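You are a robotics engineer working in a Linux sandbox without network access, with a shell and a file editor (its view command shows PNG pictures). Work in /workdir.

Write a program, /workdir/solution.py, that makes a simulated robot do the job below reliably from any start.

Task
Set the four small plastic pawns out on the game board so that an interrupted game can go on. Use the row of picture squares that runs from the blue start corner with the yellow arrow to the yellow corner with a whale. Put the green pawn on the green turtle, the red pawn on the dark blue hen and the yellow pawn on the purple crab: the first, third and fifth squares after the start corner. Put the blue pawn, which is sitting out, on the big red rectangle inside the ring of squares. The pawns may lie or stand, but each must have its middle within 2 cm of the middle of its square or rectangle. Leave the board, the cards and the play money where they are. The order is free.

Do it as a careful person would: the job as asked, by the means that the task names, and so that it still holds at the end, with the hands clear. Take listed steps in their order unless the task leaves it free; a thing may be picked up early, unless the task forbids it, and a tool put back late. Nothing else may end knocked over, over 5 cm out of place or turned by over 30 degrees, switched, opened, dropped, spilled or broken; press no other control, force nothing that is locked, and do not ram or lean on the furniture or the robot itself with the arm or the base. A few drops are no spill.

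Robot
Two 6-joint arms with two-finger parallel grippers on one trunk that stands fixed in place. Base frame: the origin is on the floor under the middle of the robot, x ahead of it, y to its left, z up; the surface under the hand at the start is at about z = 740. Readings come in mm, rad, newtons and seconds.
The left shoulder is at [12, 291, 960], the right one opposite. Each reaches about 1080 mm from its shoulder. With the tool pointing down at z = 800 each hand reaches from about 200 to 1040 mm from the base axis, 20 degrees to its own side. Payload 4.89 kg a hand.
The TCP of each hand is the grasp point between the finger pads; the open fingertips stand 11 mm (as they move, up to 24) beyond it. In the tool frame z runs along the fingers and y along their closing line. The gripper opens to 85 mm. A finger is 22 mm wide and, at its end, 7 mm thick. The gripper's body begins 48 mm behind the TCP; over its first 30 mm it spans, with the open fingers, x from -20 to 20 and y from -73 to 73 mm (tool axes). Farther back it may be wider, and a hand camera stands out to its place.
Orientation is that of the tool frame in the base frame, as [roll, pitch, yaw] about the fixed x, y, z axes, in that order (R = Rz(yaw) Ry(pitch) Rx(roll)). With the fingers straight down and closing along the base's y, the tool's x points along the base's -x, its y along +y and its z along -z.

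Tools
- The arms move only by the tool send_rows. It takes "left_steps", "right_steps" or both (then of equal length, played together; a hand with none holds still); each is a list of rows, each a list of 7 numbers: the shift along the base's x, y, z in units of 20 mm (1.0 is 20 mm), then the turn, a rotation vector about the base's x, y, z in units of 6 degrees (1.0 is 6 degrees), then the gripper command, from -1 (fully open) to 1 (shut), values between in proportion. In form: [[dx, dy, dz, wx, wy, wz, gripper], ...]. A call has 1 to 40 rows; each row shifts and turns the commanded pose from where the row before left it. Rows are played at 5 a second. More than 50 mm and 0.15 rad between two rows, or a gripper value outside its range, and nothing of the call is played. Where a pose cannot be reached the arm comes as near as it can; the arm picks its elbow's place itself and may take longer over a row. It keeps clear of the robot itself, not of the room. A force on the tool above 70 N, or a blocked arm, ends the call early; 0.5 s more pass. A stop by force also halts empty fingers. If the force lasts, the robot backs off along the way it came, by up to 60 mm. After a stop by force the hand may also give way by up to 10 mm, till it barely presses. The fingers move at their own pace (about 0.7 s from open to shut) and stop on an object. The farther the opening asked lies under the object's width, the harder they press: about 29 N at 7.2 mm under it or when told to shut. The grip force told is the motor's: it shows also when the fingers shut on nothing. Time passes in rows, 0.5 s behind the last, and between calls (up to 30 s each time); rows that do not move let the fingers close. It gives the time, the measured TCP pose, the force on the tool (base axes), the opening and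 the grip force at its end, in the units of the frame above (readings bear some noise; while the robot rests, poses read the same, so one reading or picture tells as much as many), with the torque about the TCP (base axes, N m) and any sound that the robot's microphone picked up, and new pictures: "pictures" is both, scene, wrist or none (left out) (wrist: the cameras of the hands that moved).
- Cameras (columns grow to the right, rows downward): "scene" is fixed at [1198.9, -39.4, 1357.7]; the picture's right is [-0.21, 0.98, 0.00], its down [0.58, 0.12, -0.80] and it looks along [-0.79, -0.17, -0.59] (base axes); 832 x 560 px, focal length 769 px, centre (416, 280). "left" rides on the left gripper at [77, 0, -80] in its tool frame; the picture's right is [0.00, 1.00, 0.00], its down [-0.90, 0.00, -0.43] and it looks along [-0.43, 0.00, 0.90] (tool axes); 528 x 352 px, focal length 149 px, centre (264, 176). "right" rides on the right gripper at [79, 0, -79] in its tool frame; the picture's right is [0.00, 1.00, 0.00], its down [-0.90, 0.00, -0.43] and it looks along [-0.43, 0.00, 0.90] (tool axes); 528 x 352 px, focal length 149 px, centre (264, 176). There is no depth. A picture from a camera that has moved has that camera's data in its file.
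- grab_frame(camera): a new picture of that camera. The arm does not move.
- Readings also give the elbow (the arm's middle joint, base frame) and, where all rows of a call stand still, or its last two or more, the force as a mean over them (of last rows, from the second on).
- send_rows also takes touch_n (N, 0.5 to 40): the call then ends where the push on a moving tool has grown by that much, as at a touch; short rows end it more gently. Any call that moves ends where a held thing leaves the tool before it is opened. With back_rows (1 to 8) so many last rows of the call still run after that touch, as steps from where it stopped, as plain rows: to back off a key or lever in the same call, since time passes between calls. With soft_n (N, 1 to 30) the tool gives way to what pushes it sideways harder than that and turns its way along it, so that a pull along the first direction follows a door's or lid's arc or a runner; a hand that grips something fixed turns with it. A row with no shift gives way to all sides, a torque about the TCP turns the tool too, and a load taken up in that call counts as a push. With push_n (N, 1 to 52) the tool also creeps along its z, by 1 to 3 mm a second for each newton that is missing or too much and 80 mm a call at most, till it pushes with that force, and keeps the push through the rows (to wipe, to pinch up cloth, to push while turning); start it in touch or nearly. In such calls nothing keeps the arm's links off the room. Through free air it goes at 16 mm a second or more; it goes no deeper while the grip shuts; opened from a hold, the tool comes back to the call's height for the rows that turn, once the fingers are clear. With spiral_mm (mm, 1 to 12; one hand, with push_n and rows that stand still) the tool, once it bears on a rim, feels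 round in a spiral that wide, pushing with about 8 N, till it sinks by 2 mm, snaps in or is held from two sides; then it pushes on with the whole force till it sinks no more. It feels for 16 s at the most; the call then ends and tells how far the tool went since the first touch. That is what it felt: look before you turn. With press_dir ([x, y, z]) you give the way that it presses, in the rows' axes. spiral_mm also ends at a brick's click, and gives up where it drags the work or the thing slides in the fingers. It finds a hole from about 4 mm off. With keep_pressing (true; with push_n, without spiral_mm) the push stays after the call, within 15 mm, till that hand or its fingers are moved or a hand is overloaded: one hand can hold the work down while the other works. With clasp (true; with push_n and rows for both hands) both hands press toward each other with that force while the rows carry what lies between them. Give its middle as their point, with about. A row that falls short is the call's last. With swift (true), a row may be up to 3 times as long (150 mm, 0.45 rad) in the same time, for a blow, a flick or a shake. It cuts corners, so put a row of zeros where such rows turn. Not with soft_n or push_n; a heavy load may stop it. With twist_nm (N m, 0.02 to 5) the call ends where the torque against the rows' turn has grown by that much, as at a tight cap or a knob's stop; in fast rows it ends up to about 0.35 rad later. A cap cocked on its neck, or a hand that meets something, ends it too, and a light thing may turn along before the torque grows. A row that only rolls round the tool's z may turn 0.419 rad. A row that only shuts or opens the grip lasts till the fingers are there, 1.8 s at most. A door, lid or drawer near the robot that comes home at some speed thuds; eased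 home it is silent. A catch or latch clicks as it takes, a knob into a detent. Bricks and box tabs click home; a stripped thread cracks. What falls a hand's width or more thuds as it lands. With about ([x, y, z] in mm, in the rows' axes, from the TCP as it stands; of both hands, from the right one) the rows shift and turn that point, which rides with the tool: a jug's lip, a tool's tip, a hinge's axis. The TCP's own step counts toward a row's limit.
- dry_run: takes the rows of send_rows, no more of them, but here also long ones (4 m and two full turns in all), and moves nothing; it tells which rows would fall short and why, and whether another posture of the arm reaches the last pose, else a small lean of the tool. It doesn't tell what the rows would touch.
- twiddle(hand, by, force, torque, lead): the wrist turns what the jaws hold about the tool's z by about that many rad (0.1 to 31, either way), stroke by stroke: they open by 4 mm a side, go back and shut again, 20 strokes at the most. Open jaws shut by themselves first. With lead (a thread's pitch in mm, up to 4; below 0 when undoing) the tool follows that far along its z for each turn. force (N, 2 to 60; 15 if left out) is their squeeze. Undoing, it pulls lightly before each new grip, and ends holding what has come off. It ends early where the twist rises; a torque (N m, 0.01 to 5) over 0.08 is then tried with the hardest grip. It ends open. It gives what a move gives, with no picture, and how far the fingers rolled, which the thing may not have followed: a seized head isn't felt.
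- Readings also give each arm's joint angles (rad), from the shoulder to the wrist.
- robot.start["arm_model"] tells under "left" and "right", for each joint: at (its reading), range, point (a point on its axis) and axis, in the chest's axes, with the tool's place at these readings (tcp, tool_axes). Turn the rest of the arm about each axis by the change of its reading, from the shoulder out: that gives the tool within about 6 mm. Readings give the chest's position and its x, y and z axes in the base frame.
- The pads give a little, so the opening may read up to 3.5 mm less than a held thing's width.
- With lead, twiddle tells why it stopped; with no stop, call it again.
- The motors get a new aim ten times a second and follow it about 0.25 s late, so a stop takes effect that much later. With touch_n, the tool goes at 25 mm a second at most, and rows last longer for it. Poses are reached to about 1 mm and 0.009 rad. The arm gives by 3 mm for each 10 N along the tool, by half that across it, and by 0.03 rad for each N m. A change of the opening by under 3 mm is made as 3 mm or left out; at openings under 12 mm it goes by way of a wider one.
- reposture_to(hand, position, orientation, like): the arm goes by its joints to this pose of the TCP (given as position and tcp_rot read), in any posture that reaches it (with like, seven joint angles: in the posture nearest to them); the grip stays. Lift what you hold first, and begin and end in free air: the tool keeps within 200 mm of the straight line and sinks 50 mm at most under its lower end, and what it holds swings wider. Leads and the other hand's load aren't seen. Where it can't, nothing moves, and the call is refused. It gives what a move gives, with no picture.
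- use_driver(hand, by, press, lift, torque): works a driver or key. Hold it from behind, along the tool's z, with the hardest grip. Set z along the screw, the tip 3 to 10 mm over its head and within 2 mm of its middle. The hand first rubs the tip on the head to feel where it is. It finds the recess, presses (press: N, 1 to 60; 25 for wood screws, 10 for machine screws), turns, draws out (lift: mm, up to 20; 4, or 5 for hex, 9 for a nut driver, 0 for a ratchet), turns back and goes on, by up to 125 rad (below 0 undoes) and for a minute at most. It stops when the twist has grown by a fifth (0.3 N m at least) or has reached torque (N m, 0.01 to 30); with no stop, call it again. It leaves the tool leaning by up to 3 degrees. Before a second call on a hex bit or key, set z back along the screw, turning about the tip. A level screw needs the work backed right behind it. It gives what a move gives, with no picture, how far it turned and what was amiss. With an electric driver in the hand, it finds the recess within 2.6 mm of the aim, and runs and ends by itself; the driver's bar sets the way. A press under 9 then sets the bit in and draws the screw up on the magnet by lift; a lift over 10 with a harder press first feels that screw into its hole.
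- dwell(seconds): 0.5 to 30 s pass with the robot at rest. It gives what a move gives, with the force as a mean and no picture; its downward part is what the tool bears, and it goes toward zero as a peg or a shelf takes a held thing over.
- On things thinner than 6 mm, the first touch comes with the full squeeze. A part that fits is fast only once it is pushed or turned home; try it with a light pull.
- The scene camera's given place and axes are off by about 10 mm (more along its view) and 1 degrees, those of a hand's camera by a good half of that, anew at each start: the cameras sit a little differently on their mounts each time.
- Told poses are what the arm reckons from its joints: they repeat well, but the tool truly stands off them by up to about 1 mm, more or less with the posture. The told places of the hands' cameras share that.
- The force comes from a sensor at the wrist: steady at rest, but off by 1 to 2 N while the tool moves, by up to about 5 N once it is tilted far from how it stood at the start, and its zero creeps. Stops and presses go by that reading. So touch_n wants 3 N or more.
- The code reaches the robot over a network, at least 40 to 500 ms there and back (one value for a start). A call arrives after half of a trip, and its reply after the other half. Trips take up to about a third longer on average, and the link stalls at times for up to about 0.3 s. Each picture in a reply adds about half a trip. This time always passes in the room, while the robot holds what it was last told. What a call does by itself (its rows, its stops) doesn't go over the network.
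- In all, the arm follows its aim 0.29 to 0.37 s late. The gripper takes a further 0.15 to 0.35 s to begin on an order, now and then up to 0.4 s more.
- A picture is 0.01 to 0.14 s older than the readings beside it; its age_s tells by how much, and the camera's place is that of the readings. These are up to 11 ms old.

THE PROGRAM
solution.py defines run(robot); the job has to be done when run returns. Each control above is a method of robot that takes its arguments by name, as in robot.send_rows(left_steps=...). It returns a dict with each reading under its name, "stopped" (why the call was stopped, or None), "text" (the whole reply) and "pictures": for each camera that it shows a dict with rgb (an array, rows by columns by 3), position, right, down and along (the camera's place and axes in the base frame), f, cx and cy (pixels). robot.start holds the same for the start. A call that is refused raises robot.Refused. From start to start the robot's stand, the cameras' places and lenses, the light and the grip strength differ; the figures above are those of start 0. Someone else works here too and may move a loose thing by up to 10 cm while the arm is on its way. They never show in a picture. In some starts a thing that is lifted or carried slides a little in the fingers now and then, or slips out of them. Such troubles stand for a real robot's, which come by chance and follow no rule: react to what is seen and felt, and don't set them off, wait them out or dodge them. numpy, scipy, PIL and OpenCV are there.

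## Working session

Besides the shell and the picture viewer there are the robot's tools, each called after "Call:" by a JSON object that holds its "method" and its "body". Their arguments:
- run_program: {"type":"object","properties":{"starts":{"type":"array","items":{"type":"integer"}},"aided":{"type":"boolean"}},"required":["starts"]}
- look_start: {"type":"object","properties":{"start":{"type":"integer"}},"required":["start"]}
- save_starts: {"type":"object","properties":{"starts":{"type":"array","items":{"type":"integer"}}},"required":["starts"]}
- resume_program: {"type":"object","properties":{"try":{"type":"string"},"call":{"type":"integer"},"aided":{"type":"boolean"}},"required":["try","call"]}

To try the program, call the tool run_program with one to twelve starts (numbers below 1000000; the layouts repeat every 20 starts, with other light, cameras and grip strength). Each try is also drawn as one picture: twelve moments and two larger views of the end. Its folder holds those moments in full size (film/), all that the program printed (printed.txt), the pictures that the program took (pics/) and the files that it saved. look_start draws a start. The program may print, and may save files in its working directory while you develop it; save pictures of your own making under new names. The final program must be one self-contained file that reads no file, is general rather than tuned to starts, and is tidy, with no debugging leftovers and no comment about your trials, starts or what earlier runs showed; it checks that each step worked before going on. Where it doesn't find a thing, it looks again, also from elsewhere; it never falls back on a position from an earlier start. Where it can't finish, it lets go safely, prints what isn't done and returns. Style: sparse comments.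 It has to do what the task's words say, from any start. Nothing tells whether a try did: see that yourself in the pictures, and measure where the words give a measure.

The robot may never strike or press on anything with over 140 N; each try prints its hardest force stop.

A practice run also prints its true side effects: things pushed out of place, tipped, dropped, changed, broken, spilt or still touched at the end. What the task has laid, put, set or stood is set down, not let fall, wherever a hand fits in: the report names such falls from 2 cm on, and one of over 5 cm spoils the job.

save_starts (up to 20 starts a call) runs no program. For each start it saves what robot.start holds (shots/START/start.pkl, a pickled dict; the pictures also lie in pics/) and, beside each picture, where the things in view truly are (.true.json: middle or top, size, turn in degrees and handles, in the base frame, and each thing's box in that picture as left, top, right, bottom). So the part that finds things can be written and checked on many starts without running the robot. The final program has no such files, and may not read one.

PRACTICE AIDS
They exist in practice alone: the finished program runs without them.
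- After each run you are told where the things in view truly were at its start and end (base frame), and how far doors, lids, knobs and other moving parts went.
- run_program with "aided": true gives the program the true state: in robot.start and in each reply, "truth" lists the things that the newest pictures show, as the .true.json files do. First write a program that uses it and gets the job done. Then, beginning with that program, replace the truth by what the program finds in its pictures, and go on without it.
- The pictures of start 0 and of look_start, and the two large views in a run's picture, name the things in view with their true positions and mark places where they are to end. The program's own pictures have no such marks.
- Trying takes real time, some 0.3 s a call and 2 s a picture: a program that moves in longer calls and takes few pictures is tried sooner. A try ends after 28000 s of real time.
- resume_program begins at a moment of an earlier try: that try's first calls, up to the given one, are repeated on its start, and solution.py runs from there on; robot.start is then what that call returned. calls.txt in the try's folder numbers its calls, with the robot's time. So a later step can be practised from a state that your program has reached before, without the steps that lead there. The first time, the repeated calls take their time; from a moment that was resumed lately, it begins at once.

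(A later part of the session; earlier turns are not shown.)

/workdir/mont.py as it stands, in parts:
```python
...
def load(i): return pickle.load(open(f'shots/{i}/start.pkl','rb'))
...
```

View /workdir/v/a.png

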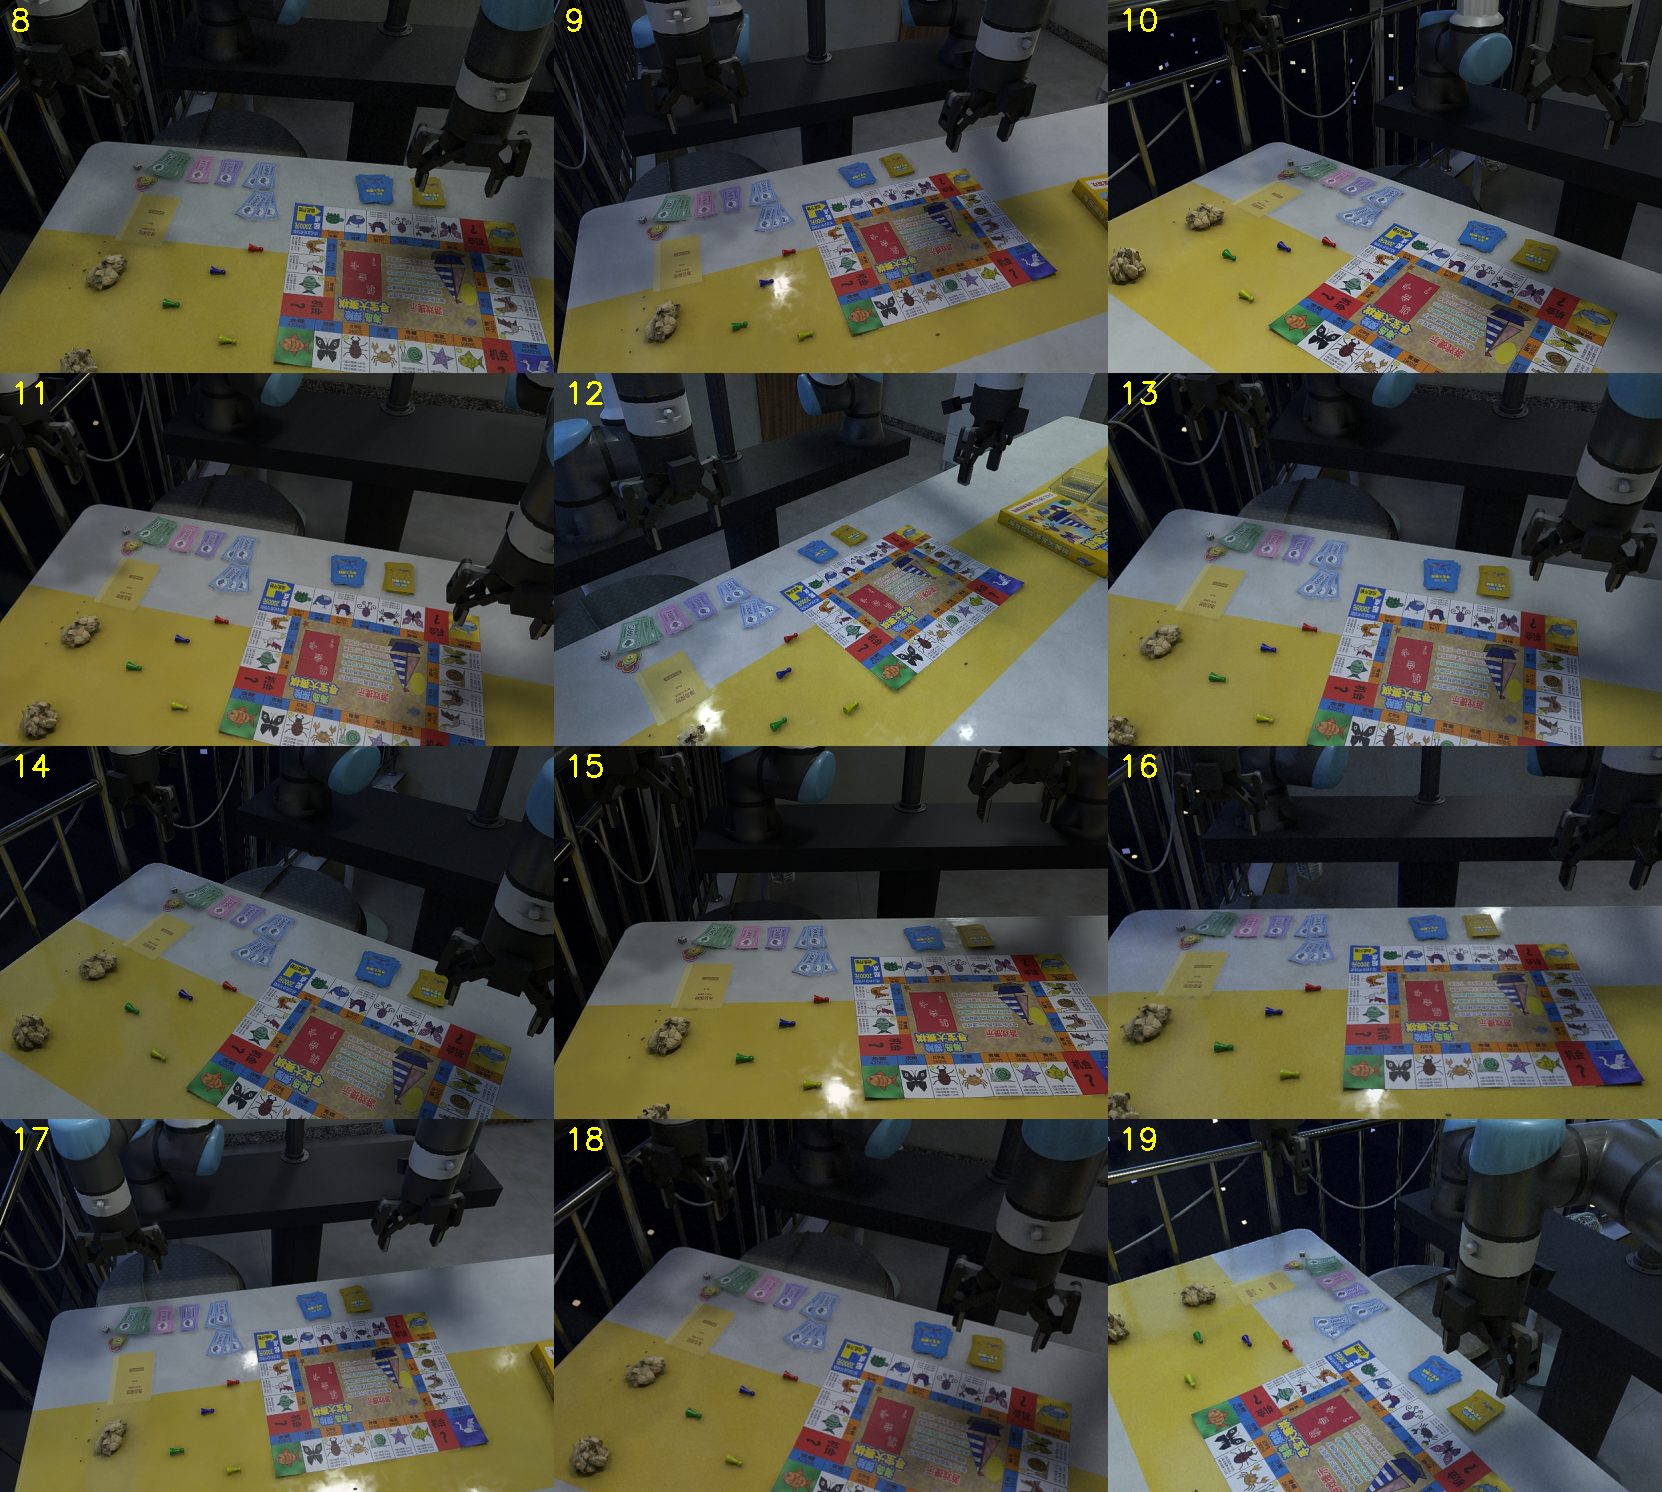

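View /workdir/v/b.png

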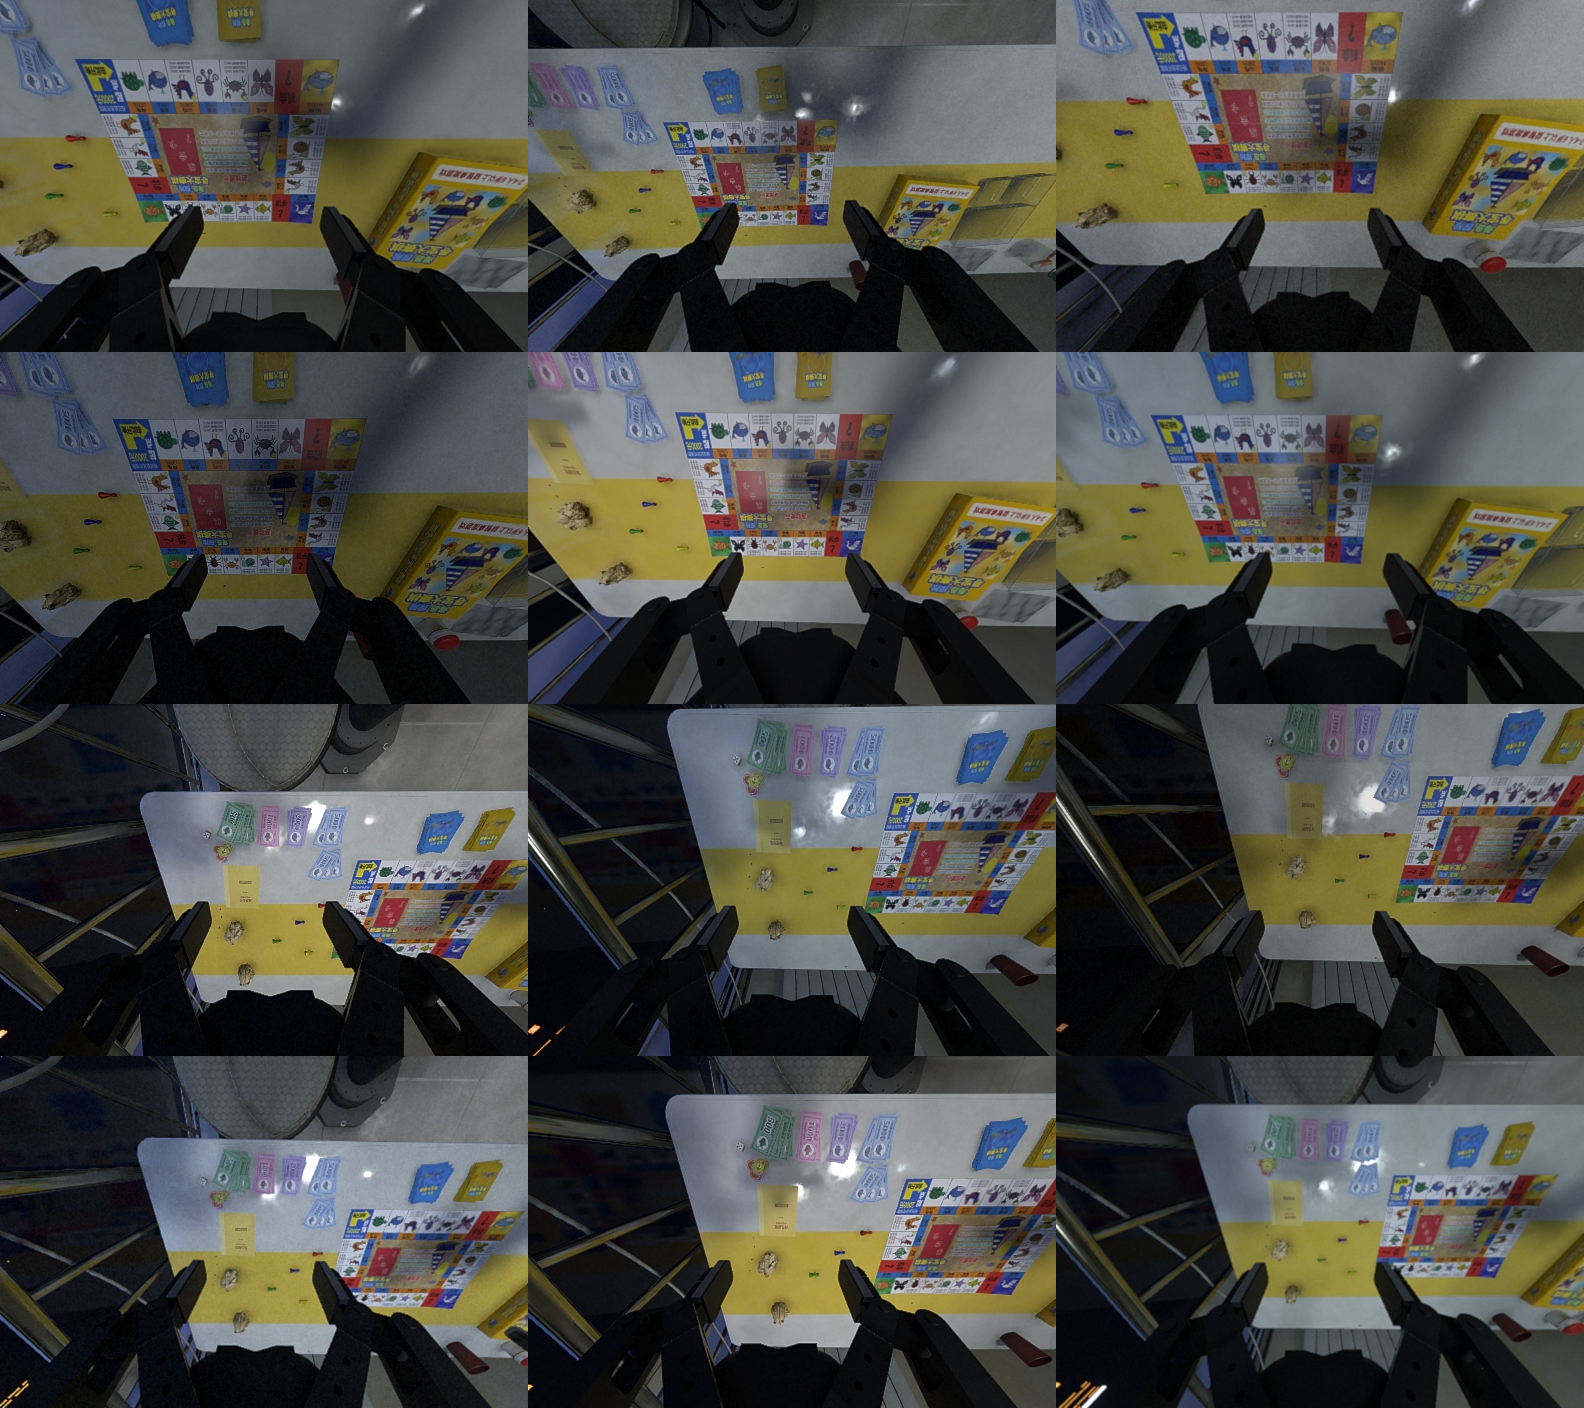

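```bash
cd /workdir; cat > solution.py <<'E'
import numpy as np, pickle
from scipy.spatial.transform import Rotation as Rot
DOWN=np.diag([-1.,1,-1])
def ori(yaw): return Rot.from_euler('z',yaw,degrees=True).as_matrix()@DOWN
def run(robot):
    st={'s':robot.start}; log=[]
    def pose(h): 
        s=st['s']; return np.array(s[h+'_position']),Rot.from_euler('xyz',s[h+'_tcp_rot']).as_matrix()
    def move(h,p,yaw,gap,step=40,still=0,tag='',**kw):
        p0,R0=pose(h); d=np.array(p)-p0; w=Rot.from_matrix(ori(yaw)@R0.T).as_rotvec()
        n=max(1,int(np.ceil(max(np.linalg.norm(d)/step,np.linalg.norm(w)/0.14))))
        g=1-2*gap/85
        rows=[[*(d/n/20),*(np.degrees(w)/n/6),g]]*n+[[0]*6+[g]]*still
        rows=[[float(x) for x in r] for r in rows]
        s=robot.send_rows(**{h+'_steps':rows},**kw); st['s']=s
        print(tag,h,np.round(p,1),'->',s[h+'_position'],s[h+'_tcp_rot'],'F',s[h+'_ft_force'],'gap',s[h+'_finger_gap'],s[h+'_grip_force'],'t',s['t'],s['stopped'])
        if s.get('pictures'): log.append((tag,s))
        return s
    T={t['name']:t for t in robot.start['truth']}
    move('left',[520,330,1000],0,85,pictures='both',tag='park')
    for gap in (85,45,30,15,0):
        move('right',[690,-260,775],0,gap,still=3)
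        s=move('right',[690,-260,740],0,gap,step=3,touch_n=4,tag='touch')
        if gap==30: print(s['text'])
    move('right',[690,-260,800],0,85)
    for name,goal in (('yellow pawn','purple crab square'),('blue pawn','red card field')):
        c=np.array(T[name]['centre']); g=np.array(T[goal]['top'])
        for z in (900,840,800):
            move('right',[c[0],c[1],z],0,85,pictures='wrist',tag=f'{name} y0 {z}')
        yaw=90 if name[0]=='y' else -90
        for z in (840,800,780):
            move('right',[c[0],c[1],z],yaw,36,pictures='both',tag=f'{name} y90 {z}')
        s=move('right',[c[0],c[1],750],yaw,36,step=3,touch_n=4,tag='touch')
        z=s['right_position'][2]
        move('right',[c[0],c[1],z+4],yaw,36,pictures='wrist',tag='down')
        move('right',[c[0],c[1],z+4],yaw,0,pictures='both',tag='shut')
        move('right',[c[0],c[1],z+30],yaw,0,pictures='both',tag='lift')
        move('right',[g[0],g[1],z+30],yaw,0,pictures='both',tag='over')
        s=move('right',[g[0],g[1],z-5],yaw,0,step=3,touch_n=4,pictures='wrist',tag='set')
        z=s['right_position'][2]
        move('right',[g[0],g[1],z+0.5],yaw,28,pictures='wrist',tag='open')
        s=move('right',[g[0],g[1],z+60],yaw,28,pictures='both',tag='up')
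        print([t for t in s['truth'] if t['name']==name])
    move('right',[620,-50,900],0,85,pictures='both',tag='end')
    pickle.dump(log,open('log.pkl','wb'))
E
```

```text
(no output)
```

Call:
{"method": "run_program", "body": {"starts": [0], "aided": true}}

```text
start 0: the program ran to its end; ended at 92 s after 41 calls; force stops 0; side effects: none; picture: runs/002_start0/film.png
truly, at the start (base frame, mm): green pawn middle [705.0, -372.0, 745.0], turned -90.0 degrees; turtle square top [495.0, -127.0, 741.0], turned -90.0 degrees; red pawn middle [580.0, -257.0, 745.0], turned -90.0 degrees; dark blue hen square top [495.0, -46.0, 741.0], turned -90.0 degrees; yellow pawn middle [755.0, -272.0, 745.0], turned -90.0 degrees; purple crab square top [495.0, 38.0, 741.0], turned -90.0 degrees; blue pawn middle [635.0, -312.0, 745.0], turned -90.0 degrees; red card field top [609.0, -75.0, 741.0], turned -90.0 degrees; rule leaflet middle [532.0, -463.0, 740.0], its own corners [[589.0, -510.0, 740.0], [589.0, -498.0, 741.0], [472.0, -493.0, 741.0], [471.0, -504.0, 741.0]], 56% lying open; yellow house token middle [439.0, -496.0, 746.0], turned -116.0 degrees; purple house token middle [456.0, -500.0, 740.0], turned -43.0 degrees; red house token middle [452.0, -505.0, 741.0], turned -110.0 degrees; red house token middle [443.0, -497.0, 744.0], turned -38.0 degrees; red house token middle [436.0, -510.0, 740.0], turned 148.0 degrees; yellow house token middle [433.0, -491.0, 741.0], turned -146.0 degrees; green house token middle [435.0, -487.0, 740.0], turned -135.0 degrees
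truly, at the end (base frame, mm): green pawn middle [705.0, -372.0, 745.0], turned -90.0 degrees; turtle square top [495.0, -127.0, 741.0], turned -90.0 degrees; red pawn middle [580.0, -257.0, 745.0], turned -90.0 degrees; dark blue hen square top [495.0, -46.0, 741.0], turned -90.0 degrees; yellow pawn middle [755.0, -276.0, 745.0], turned -87.0 degrees; purple crab square top [495.0, 38.0, 741.0], turned -90.0 degrees; blue pawn middle [610.0, -76.0, 746.0], turned -73.0 degrees; red card field top [609.0, -75.0, 741.0], turned -90.0 degrees; game board middle [620.0, -1.0, 741.0], its own corners [[461.0, 200.0, 740.0], [461.0, -201.0, 743.0], [780.0, -201.0, 746.0], [780.0, 199.0, 749.0]], 100% lying open; blue-backed green carp card middle [407.0, -48.0, 745.0], its own corners [[371.0, -25.0, 745.0], [374.0, -75.0, 745.0], [444.0, -71.0, 745.0], [441.0, -21.0, 745.0]], 100% lying open; blue-backed golden pheasant card middle [407.0, -53.0, 745.0], its own corners [[369.0, -33.0, 745.0], [376.0, -83.0, 745.0], [445.0, -73.0, 745.0], [438.0, -23.0, 745.0]], 100% lying open; blue-backed brown snail card middle [407.0, -56.0, 744.0], its own corners [[367.0, -41.0, 744.0], [380.0, -89.0, 744.0], [448.0, -71.0, 744.0], [435.0, -23.0, 744.0]], 100% lying open; blue-backed grey heron card middle [407.0, -44.0, 744.0], its own corners [[376.0, -14.0, 744.0], [369.0, -64.0, 744.0], [439.0, -74.0, 744.0], [446.0, -24.0, 744.0]], 100% lying open; blue-backed golden carp card middle [404.0, -52.0, 746.0], its own corners [[366.0, -34.0, 746.0], [374.0, -83.0, 746.0], [443.0, -71.0, 746.0], [435.0, -21.0, 746.0]], 100% lying open; blue-backed green snail card middle [405.0, -42.0, 742.0], its own corners [[372.0, -15.0, 742.0], [369.0, -65.0, 742.0], [439.0, -69.0, 742.0], [442.0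, -20.0, 742.0]], 100% lying open; blue-backed yellow fish card middle [403.0, -59.0, 742.0], its own corners [[365.0, -39.0, 742.0], [372.0, -89.0, 742.0], [442.0, -79.0, 742.0], [435.0, -29.0, 742.0]], 100% lying open
truly, parts that move: game box lid turns from 0 (shut) to 150 (open) degrees: -0 at the start, -0 to -0 on the way, -0 at the end
re': [755.0, -276.0, 745.0], 'size': [13.0, 13.0, 26.0], 'yaw': -87.0, 'tilt': 97, 'foot_top_z': [737.0, 753.0]}]
blue pawn y0 900 right [ 635. -312.  900.] -> [634.8, -311.5, 900.3] [3.141, -0.009, -3.138] F [0.3, 0.8, -0.4] gap 85.1 0.0 t 60.5 None
blue pawn y0 840 right [ 635. -312.  840.] -> [635.2, -311.6, 840.2] [3.138, -0.002, -3.138] F [-0.1, 0.8, 0.5] gap 85.1 0.1 t 62.0 None
blue pawn y0 800 right [ 635. -312.  800.] -> [634.8, -311.9, 800.0] [-3.138, 0.004, 3.136] F [0.4, 0.5, 0.2] gap 85.1 0.1 t 63.7 None
blue pawn y90 840 right [ 635. -312.  840.] -> [635.0, -312.6, 839.6] [3.136, 0.003, 1.575] F [-0.3, 0.6, -0.3] gap 35.5 0.1 t 67.3 None
blue pawn y90 800 right [ 635. -312.  800.] -> [635.3, -311.5, 800.2] [-3.136, -0.004, 1.568] F [0.1, 0.6, 0.0] gap 35.5 0.1 t 68.8 None
blue pawn y90 780 right [ 635. -312.  780.] -> [634.3, -312.3, 779.8] [3.14, 0.003, 1.568] F [-0.2, 0.4, -0.1] gap 35.5 0.1 t 70.5 None
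touch right [ 635. -312.  750.] -> [636.1, -311.9, 762.6] [3.138, 0.002, 1.568] F [0.2, 0.3, 0.0] gap 35.5 0.1 t 73.3 stopped in row 8 (right hand): the force on the tool changed by as much as was asked; the commanded pose now lies on the row's line, as far along as the tool got
down right [ 635.  -312.   766.6] -> [634.2, -312.2, 766.4] [-3.135, -0.005, 1.576] F [0.5, -0.1, -0.8] gap 35.5 0.1 t 74.5 None
shut right [ 635.  -312.   766.6] -> [634.8, -312.3, 766.5] [3.138, 0.002, 1.567] F [0.6, 0.5, -0.9] gap 12.8 28.8 t 76.4 None
lift right [ 635.  -312.   792.6] -> [634.9, -311.5, 793.1] [3.138, 0.002, 1.576] F [0.0, 0.3, -0.6] gap 12.8 28.1 t 78.0 None
over right [609.  -75.  792.6] -> [609.5, -74.8, 791.5] [-3.14, -0.004, 1.566] F [-0.2, 0.0, -0.5] gap 12.8 28.8 t 80.5 None
set right [609.  -75.  757.6] -> [609.1, -75.4, 766.3] [3.142, 0.005, 1.575] F [0.1, 0.7, 0.2] gap 12.8 28.7 t 84.1 stopped in row 11 (right hand): the force on the tool changed by as much as was asked; the commanded pose now lies on the row's line, as far along as the tool got
open right [609.  -75.  766.8] -> [609.2, -75.5, 766.4] [-3.14, -0.003, 1.565] F [0.3, 0.3, -0.3] gap 28.5 0.1 t 86.0 None
up right [609.  -75.  826.3] -> [608.7, -74.5, 826.3] [-3.14, -0.003, 1.574] F [0.3, 0.2, -1.2] gap 28.5 0.1 t 87.6 None
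[{'name': 'blue pawn', 'centre': [610.0, -76.0, 746.0], 'size': [13.0, 13.0, 26.0], 'yaw': -73.0, 'tilt': 95, 'foot_top_z': [739.0, 754.0]}]
end right [620 -50 900] -> [619.5, -50.2, 899.7] [3.14, 0.003, -3.138] F [0.1, 0.7, -0.2] gap 85.1 0.1 t 91.3 None
```

```bash
cd /workdir; ls runs/002_start0 runs/002_start0/pics | head -30; cut -c1-230 runs/002_start0/printed.txt | head -60
```

```text
runs/002_start0:
calls.txt
film
film.png
log.pkl
pics
printed.txt
solution.py

runs/002_start0/pics:
000_left.json
000_left.png
000_right.json
000_right.png
000_scene.json
000_scene.png
001_left.json
001_left.png
001_scene.json
001_scene.png
017_right.json
017_right.png
018_right.json
018_right.png
019_right.json
019_right.png
020_right.json
020_right.png
020_scene.json
020_scene.png
park left [ 520  330 1000] -> [519.6, 330.3, 999.7] [-3.138, 0.0, 3.14] F [-0.2, -0.1, -0.3] gap 85.1 0.1 t 2.2 None
 right [ 690 -260  775] -> [689.3, -260.0, 774.7] [-3.14, 0.0, -3.142] F [-0.2, 0.2, -0.3] gap 85.1 0.1 t 6.0 None
touch right [ 690 -260  740] -> [691.1, -259.8, 750.4] [-3.14, -0.002, 3.14] F [0.2, 0.5, 0.4] gap 85.1 0.3 t 9.0 stopped in row 11 (right hand): the force on the tool changed by as much as was asked; the commanded pose now lies o
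 right [ 690 -260  775] -> [689.2, -259.9, 774.5] [-3.14, -0.002, 3.14] F [-0.2, 0.0, -0.8] gap 45.1 0.0 t 10.8 None
touch right [ 690 -260  740] -> [689.3, -259.9, 761.2] [-3.14, -0.002, 3.14] F [0.3, 0.6, -0.2] gap 45.1 0.0 t 13.1 stopped in row 7 (right hand): the force on the tool changed by as much as was asked; the commanded pose now lies 
 right [ 690 -260  775] -> [690.5, -260.5, 774.9] [3.133, 0.006, 3.14] F [0.0, 0.4, -0.6] gap 30.4 0.1 t 14.8 None
touch right [ 690 -260  740] -> [690.3, -260.0, 763.1] [3.141, 0.007, -3.133] F [0.1, 0.4, 0.4] gap 30.4 0.1 t 17.0 stopped in row 6 (right hand): the force on the tool changed by as much as was asked; the commanded pose now lies 
t: 17.0
left_position: [519.7, 330.1, 999.2]
left_tcp_rot: [3.142, -0.002, 3.14]
left_ft_force: [-0.3, 0.0, -0.3]
left_ft_torque: [0.0, -0.04, 0.01]
left_finger_gap: 85.1
left_grip_force: 0.0
left_joint angles: [-0.096, -0.037, 0.0, 1.981, 1.943, 1.571, -0.098]
left_elbow: [44.9, 411.9, 1385.1]
right_position: [690.3, -260.0, 763.1]
right_tcp_rot: [3.141, 0.007, -3.133]
right_ft_force: [0.1, 0.4, 0.4]
right_ft_torque: [-0.05, 0.06, 0.01]
right_finger_gap: 30.4
right_grip_force: 0.1
right_joint angles: [0.04, 0.679, 0.0, 1.71, 2.396, 1.571, 0.033]
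right_elbow: [326.1, -402.3, 1290.8]
right joints allow a turn about the tool's z of: [2.967, -2.967]
chest position: [0.0, 0.2, 959.9]
chest axes: [[1.0, 0.0, 0.0], [0.0, 1.0, 0.0], [0.0, 0.0, 1.0]]
stopped in row 6 (right hand): the force on the tool changed by as much as was asked; the commanded pose now lies on the row's line, as far along as the tool got
 right [ 690 -260  775] -> [690.1, -260.2, 774.5] [-3.14, -0.002, 3.14] F [0.1, -0.2, -0.2] gap 15.4 0.0 t 18.8 None
touch right [ 690 -260  740] -> [690.4, -260.0, 763.6] [-3.14, -0.002, 3.142] F [0.1, 0.3, 0.7] gap 15.4 0.1 t 20.9 stopped in row 6 (right hand): the force on the tool changed by as much as was asked; the commanded pose now lies 
 right [ 690 -260  775] -> [689.4, -260.4, 775.3] [3.14, -0.001, 3.141] F [0.0, 0.6, -0.7] gap 0.0 23.2 t 22.7 None
touch right [ 690 -260  740] -> [690.1, -260.1, 763.3] [-3.141, -0.001, 3.141] F [0.3, 0.5, 0.5] gap 0.0 23.2 t 24.9 stopped in row 7 (right hand): the force on the tool changed by as much as was asked; the commanded pose now lies
 right [ 690 -260  800] -> [689.9, -260.1, 800.5] [3.14, 0.003, 3.14] F [0.2, 0.7, -0.3] gap 85.1 0.0 t 26.6 None
yellow pawn y0 900 right [ 755. -272.  900.] -> [755.8, -272.7, 900.3] [-3.141, -0.004, -3.141] F [-0.4, 0.1, -0.6] gap 85.1 0.0 t 28.2 None
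yellow pawn y0 840 right [ 755. -272.  840.] -> [754.0, -271.4, 839.7] [3.142, 0.0, -3.141] F [-0.2, 0.0, 0.1] gap 85.1 0.0 t 29.8 None
yellow pawn y0 800 right [ 755. -272.  800.] -> [755.4, -272.5, 799.2] [3.14, 0.0, -3.141] F [-0.1, 0.1, -0.5] gap 85.1 0.2 t 31.3 None
yellow pawn y90 840 right [ 755. -272.  840.] -> [755.5, -272.1, 840.3] [3.138, 0.003, -1.574] F [-0.1, 0.4, -0.1] gap 36.5 0.1 t 34.9 None
yellow pawn y90 800 right [ 755. -272.  800.] -> [755.1, -271.8, 801.0] [-3.136, -0.004, -1.569] F [-0.4, 0.7, 0.5] gap 36.5 0.1 t 36.7 None
yellow pawn y90 780 right [ 755. -272.  780.] -> [755.1, -271.9, 779.7] [3.136, 0.004, -1.569] F [-0.5, 0.1, 0.5] gap 36.5 0.1 t 38.2 None
touch right [ 755. -272.  750.] -> [754.7, -272.2, 762.3] [-3.138, -0.003, -1.569] F [0.1, -0.2, 0.8] gap 36.5 0.0 t 41.1 stopped in row 8 (right hand): the force on the tool changed by as much as was asked; the commanded pose now
down right [ 755.  -272.   766.3] -> [755.4, -272.1, 765.8] [3.136, 0.004, -1.578] F [0.4, 0.0, -0.8] gap 36.5 0.1 t 42.2 None
shut right [ 755.  -272.   766.3] -> [755.3, -272.1, 766.9] [-3.135, -0.004, -1.567] F [0.2, 0.6, -0.2] gap 12.5 28.6 t 44.2 None
lift right [ 755.  -272.   792.3] -> [754.7, -272.0, 792.1] [3.138, 0.003, -1.568] F [0.4, 0.7, -0.8] gap 0.0 21.2 t 46.1 stopped in row 1 (right hand): the held thing left the tool; the commanded pose is now the measured one
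over right [495.   38.  792.3] -> [494.8, 38.9, 792.1] [-3.14, -0.004, -1.569] F [0.2, 0.3, -0.3] gap 0.0 21.3 t 49.7 None
set right [495.   38.  757.3] -> [495.9, 37.9, 764.4] [-3.141, 0.0, -1.569] F [0.3, 0.6, 0.6] gap 0.0 21.0 t 53.3 stopped in row 12 (right hand): the force on the tool changed by as much as was asked; the commanded pose now lies o
open right [495.   38.  764.9] -> [494.7, 37.5, 764.5] [-3.141, 0.0, -1.569] F [-0.2, 1.0, -0.2] gap 28.2 0.1 t 55.2 None
up right [495.   38.  824.4] -> [494.4, 37.5, 824.8] [3.14, 0.009, -1.578] F [0.7, 0.2, -0.5] gap 28.2 0.0 t 56.8 None
[{'name': 'yellow pawn', 'centre': [755.0, -276.0, 745.0], 'size': [13.0, 13.0, 26.0], 'yaw': -87.0, 'tilt': 97, 'foot_top_z': [737.0, 753.0]}]
blue pawn y0 900 right [ 635. -312.  900.] -> [634.8, -311.5, 900.3] [3.141, -0.009, -3.138] F [0.3, 0.8, -0.4] gap 85.1 0.0 t 60.5 None
blue pawn y0 840 right [ 635. -312.  840.] -> [635.2, -311.6, 840.2] [3.138, -0.002, -3.138] F [-0.1, 0.8, 0.5] gap 85.1 0.1 t 62.0 None
blue pawn y0 800 right [ 635. -312.  800.] -> [634.8, -311.9, 800.0] [-3.138, 0.004, 3.136] F [0.4, 0.5, 0.2] gap 85.1 0.1 t 63.7 None
blue pawn y90 840 right [ 635. -312.  840.] -> [635.0, -312.6, 839.6] [3.136, 0.003, 1.575] F [-0.3, 0.6, -0.3] gap 35.5 0.1 t 67.3 None
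blue pawn y90 800 right [ 635. -312.  800.] -> [635.3, -311.5, 800.2] [-3.136, -0.004, 1.568] F [0.1, 0.6, 0.0] gap 35.5 0.1 t 68.8 None
blue pawn y90 780 right [ 635. -312.  780.] -> [634.3, -312.3, 779.8] [3.14, 0.003, 1.568] F [-0.2, 0.4, -0.1] gap 35.5 0.1 t 70.5 None
touch right [ 635. -312.  750.] -> [636.1, -311.9, 762.6] [3.138, 0.002, 1.568] F [0.2, 0.3, 0.0] gap 35.5 0.1 t 73.3 stopped in row 8 (right hand): the force on the tool changed by as much as was asked; the commanded pose now lie
down right [ 635.  -312.   766.6] -> [634.2, -312.2, 766.4] [-3.135, -0.005, 1.576] F [0.5, -0.1, -0.8] gap 35.5 0.1 t 74.5 None
shut right [ 635.  -312.   766.6] -> [634.8, -312.3, 766.5] [3.138, 0.002, 1.567] F [0.6, 0.5, -0.9] gap 12.8 28.8 t 76.4 None
lift right [ 635.  -312.   792.6] -> [634.9, -311.5, 793.1] [3.138, 0.002, 1.576] F [0.0, 0.3, -0.6] gap 12.8 28.1 t 78.0 None
over right [609.  -75.  792.6] -> [609.5, -74.8, 791.5] [-3.14, -0.004, 1.566] F [-0.2, 0.0, -0.5] gap 12.8 28.8 t 80.5 None
set right [609.  -75.  757.6] -> [609.1, -75.4, 766.3] [3.142, 0.005, 1.575] F [0.1, 0.7, 0.2] gap 12.8 28.7 t 84.1 stopped in row 11 (right hand): the force on the tool changed by as much as was asked; the commanded pose now lies
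```

```bash
cd /workdir; cat > m2.py <<'E'
import pickle,cv2,numpy as np,sys
log=pickle.load(open('runs/002_start0/log.pkl','rb'))
ims=[]
for tag,s in log:
    if 'right' in s['pictures']:
        im=s['pictures']['right']['rgb'][...,::-1].copy(); cv2.putText(im,tag,(10,20),0,.6,(0,255,255),1); ims.append(im)
print(len(ims))
sel=[ims[i] for i in (1,2,4,5,6,7,8,17,18,21,22,23,24,25,26)]
cv2.imwrite('v/a.png',np.vstack([np.hstack(sel[k:k+3]) for k in range(0,15,3)]))
E
python m2.py
```

```text
27
```

View /workdir/v/a.png

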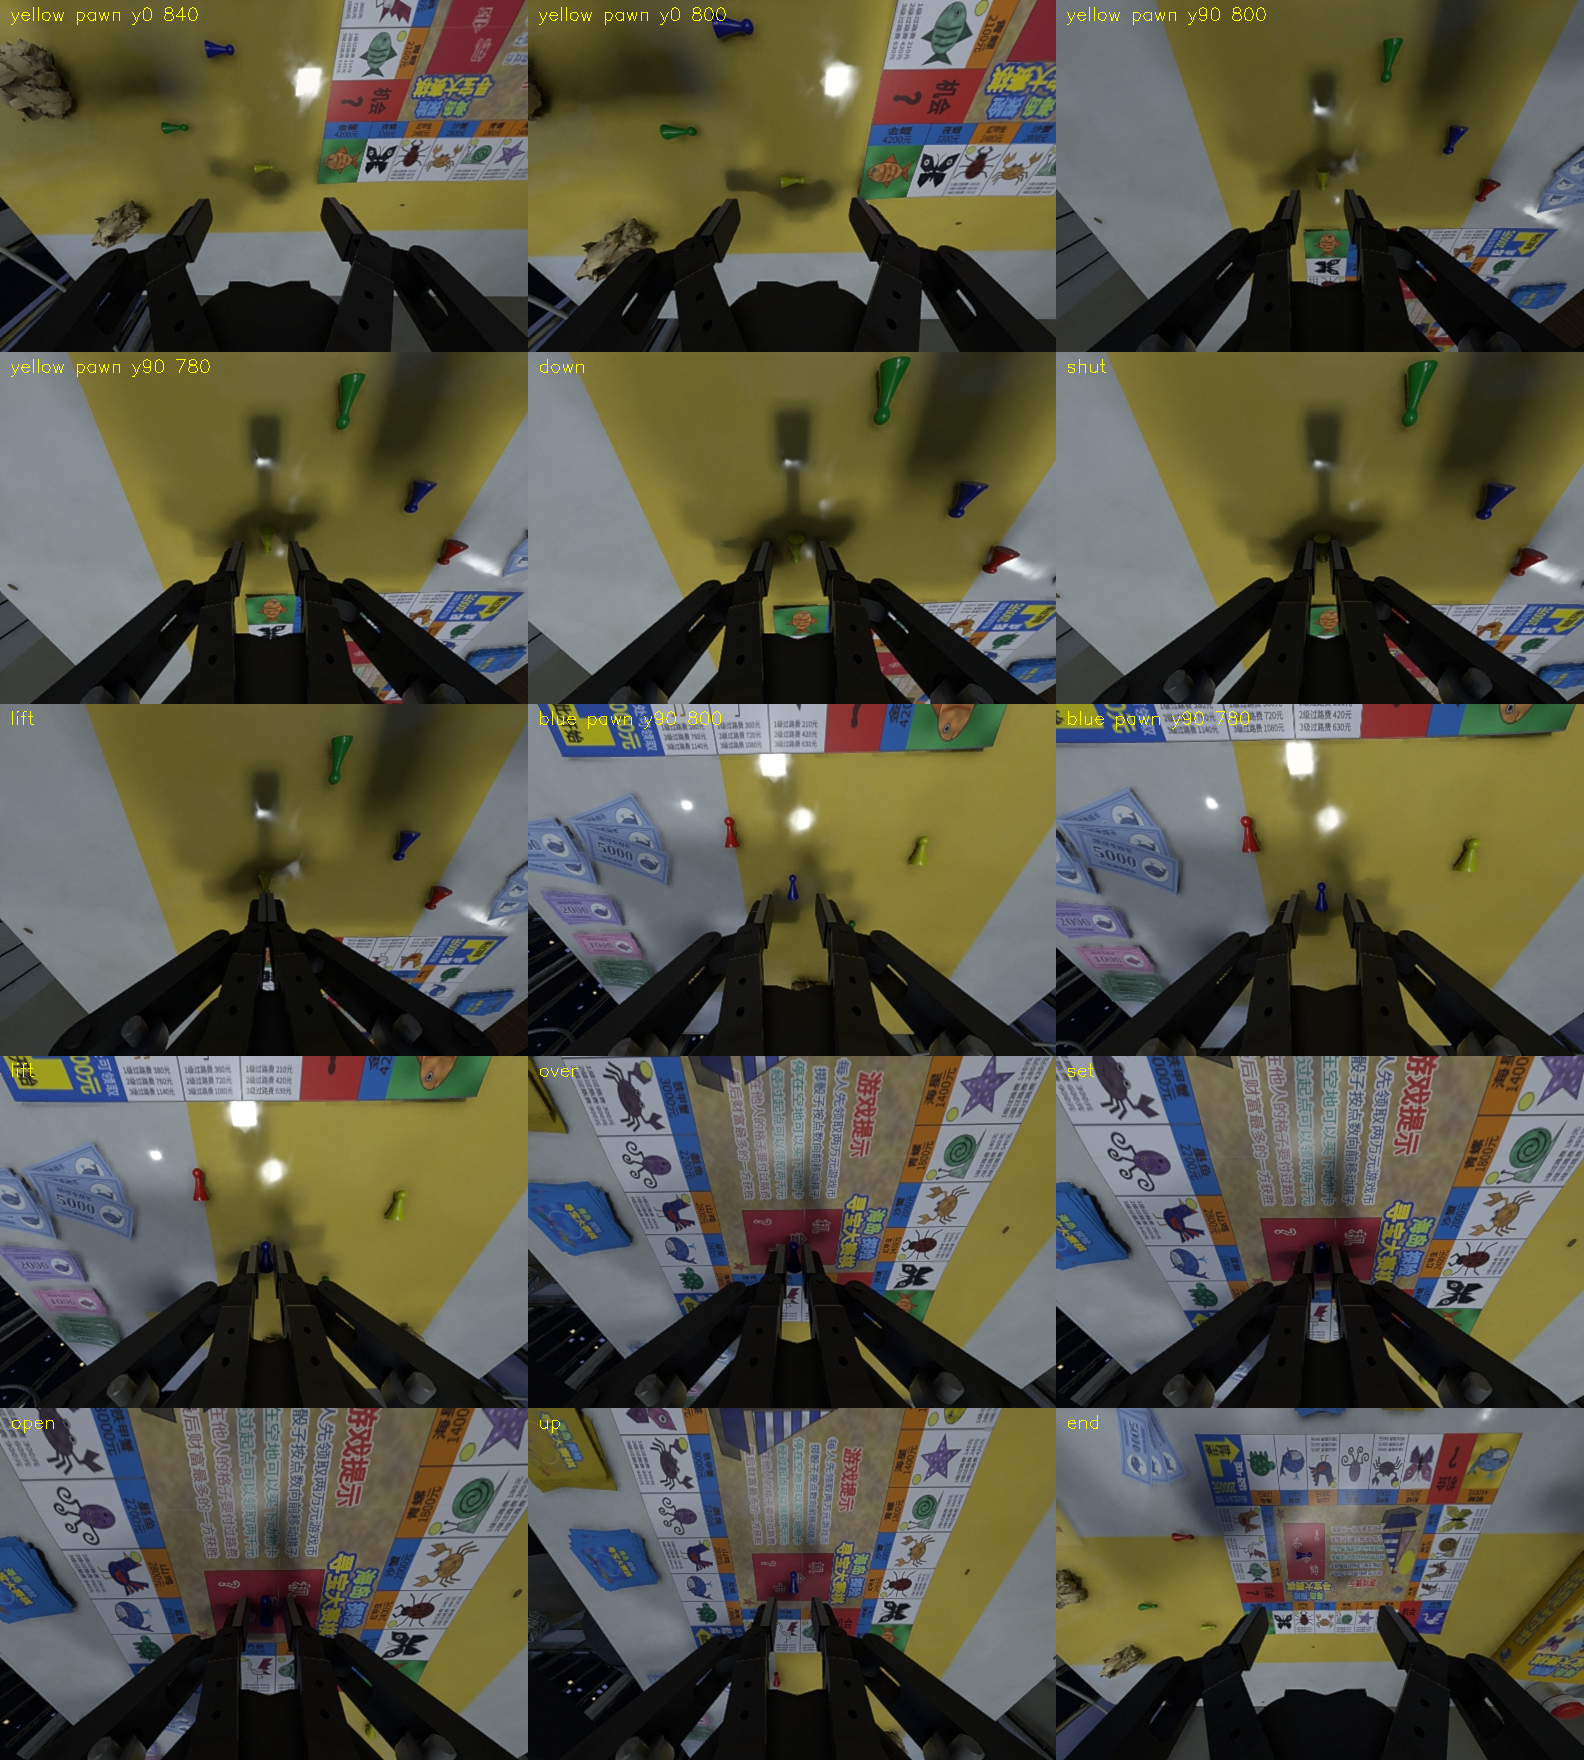

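```bash
cd /workdir; cat > solution.py <<'E'
import numpy as np, pickle
from scipy.spatial.transform import Rotation as Rot
DOWN=np.diag([-1.,1,-1])
def ori(yaw): return Rot.from_euler('z',yaw,degrees=True).as_matrix()@DOWN
def run(robot):
    st={'s':robot.start}; log=[('start',robot.start)]; T={}
    rng=np.random.default_rng(int(robot.start['pictures']['scene']['rgb'].sum()))
    def upd(s):
        for t in s.get('truth') or []: T[t['name']]=t
    upd(robot.start)
    def pose(h): 
        s=st['s']; return np.array(s[h+'_position']),Rot.from_euler('xyz',s[h+'_tcp_rot']).as_matrix()
    def move(h,p,yaw,gap,step=40,still=0,tag='',back=0,**kw):
        p0,R0=pose(h); d=np.array(p)-p0; 
        y0=np.degrees(np.arctan2(-R0[1,0],-R0[0,0]))
        w=Rot.from_matrix(ori(y0)@R0.T).as_rotvec()+[0,0,np.radians(yaw-y0)]
        n=max(1,int(np.ceil(max(np.linalg.norm(d)/step,np.linalg.norm(w)/0.14))))
        g=1-2*gap/85
        rows=[[*(d/n/20),*(np.degrees(w)/n/6),g]]*n+[[0]*6+[g]]*still
        if back: rows.append([0,0,back/20,0,0,0,g]); kw['back_rows']=1
        rows=[[float(x) for x in r] for r in rows]
        s=robot.send_rows(**{h+'_steps':rows},**kw); st['s']=s
        if tag in('touch','shut','set','lift','over') : print(' ',tag,s[h+'_position'],'F',s[h+'_ft_force'],'gap',s[h+'_finger_gap'],s[h+'_grip_force'],'t',s['t'],(s['stopped'] or '')[:70])
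        if s.get('pictures'): log.append((tag,s)); upd(s)
        return s
    def show(tag,n): print(' ',tag,T[n]['centre'],T[n]['yaw'],T[n]['tilt'])
    move('left',[420,400,1020],0,85,pictures='both',tag='park')
    B=np.array(T['red card field']['top'])+[12,74,0]
    for dx,dy,z,yaw in ((20,-300,900,0),(20,0,900,0),(0,30,860,70),(0,-60,880,-70),(-30,-40,830,0)):
        move('right',[B[0]+dx,B[1]+dy,z],yaw,85,pictures='wrist',tag='survey')
    G=dict(green='turtle square',red='dark blue hen square',yellow='purple crab square',blue='red card field')
    for k,col in enumerate(rng.permutation(list(G))):
        name=col+' pawn'
        for stage in (0,1):
            if stage==0 and k%2: continue
            g=np.array(T[G[col]]['top']) if stage else B+[rng.uniform(-130,100),rng.uniform(-190,0),0]
            style=rng.choice(['side','end'])
            c=np.array(T[name]['centre'])
            move('right',[c[0]+60,c[1],800],0,40,pictures='wrist',tag='near '+col)
            c=np.array(T[name]['centre']); a=T[name]['yaw']; 
            print(name,style,'to',g); show('at',name)
            foot=np.array([np.cos(np.radians(a)),np.sin(np.radians(a)),0])
            yaw=a if style=='side' else a+90
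            yaw=(yaw+90)%180-90
            if style=='side' and abs(yaw)>60: yaw=yaw if rng.random()<.5 else yaw-180*np.sign(yaw)
            p=c+foot*(5 if style=='side' else 0); gap=32 if style=='side' else 44
            move('right',[p[0],p[1],790],yaw,gap,pictures='wrist',tag='above '+col)
            s=move('right',[p[0],p[1],750],yaw,gap,step=4,touch_n=3.5,tag='touch',back=2.0 if style=='side' else 2.5)
            s=robot.send_rows(right_steps=[[0,0,0,0,0,0,1]]); st['s']=s; print('  shut',s['right_position'],s['right_finger_gap'],s['right_ft_force'])
            z=s['right_position'][2]
            s=move('right',[p[0],p[1],z+16],yaw,0,step=8,pictures='wrist',tag='lift'); show('held',name)
            if s['right_finger_gap']<3: move('right',[p[0],p[1],800],yaw,40,pictures='both',tag='lost '+col); show('lost',name); continue
            q=g+p-c
            s=move('right',[q[0],q[1],z+16],yaw,0,step=25,tag='over')
            if s['right_finger_gap']<3: move('right',[*s['right_position'][:2],830],yaw,40,pictures='both',tag='lost '+col); show('lost',name); continue
            s=move('right',[q[0],q[1],z-6],yaw,0,step=2,touch_n=3,tag='set',back=1.0)
            gp=s['right_finger_gap']
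            s=robot.send_rows(right_steps=[[0,0,0,0,0,0,1-2*(gp+8)/85]]); st['s']=s
            move('right',[q[0],q[1],800],yaw,gp+8,step=12)
            move('right',[g[0]+60,g[1],810],0,60,pictures='both',tag='check '+col); show('end',name); print('  ERR',style,np.round(np.array(T[name]['centre'])-g,1))
    move('right',[B[0]-30,B[1]-40,830],0,85,pictures='wrist',tag='end')
    move('right',[B[0]-100,B[1]-400,980],0,85,pictures='both',tag='end2')
    pickle.dump(log,open('log.pkl','wb'))
E
```

```text
(no output)
```

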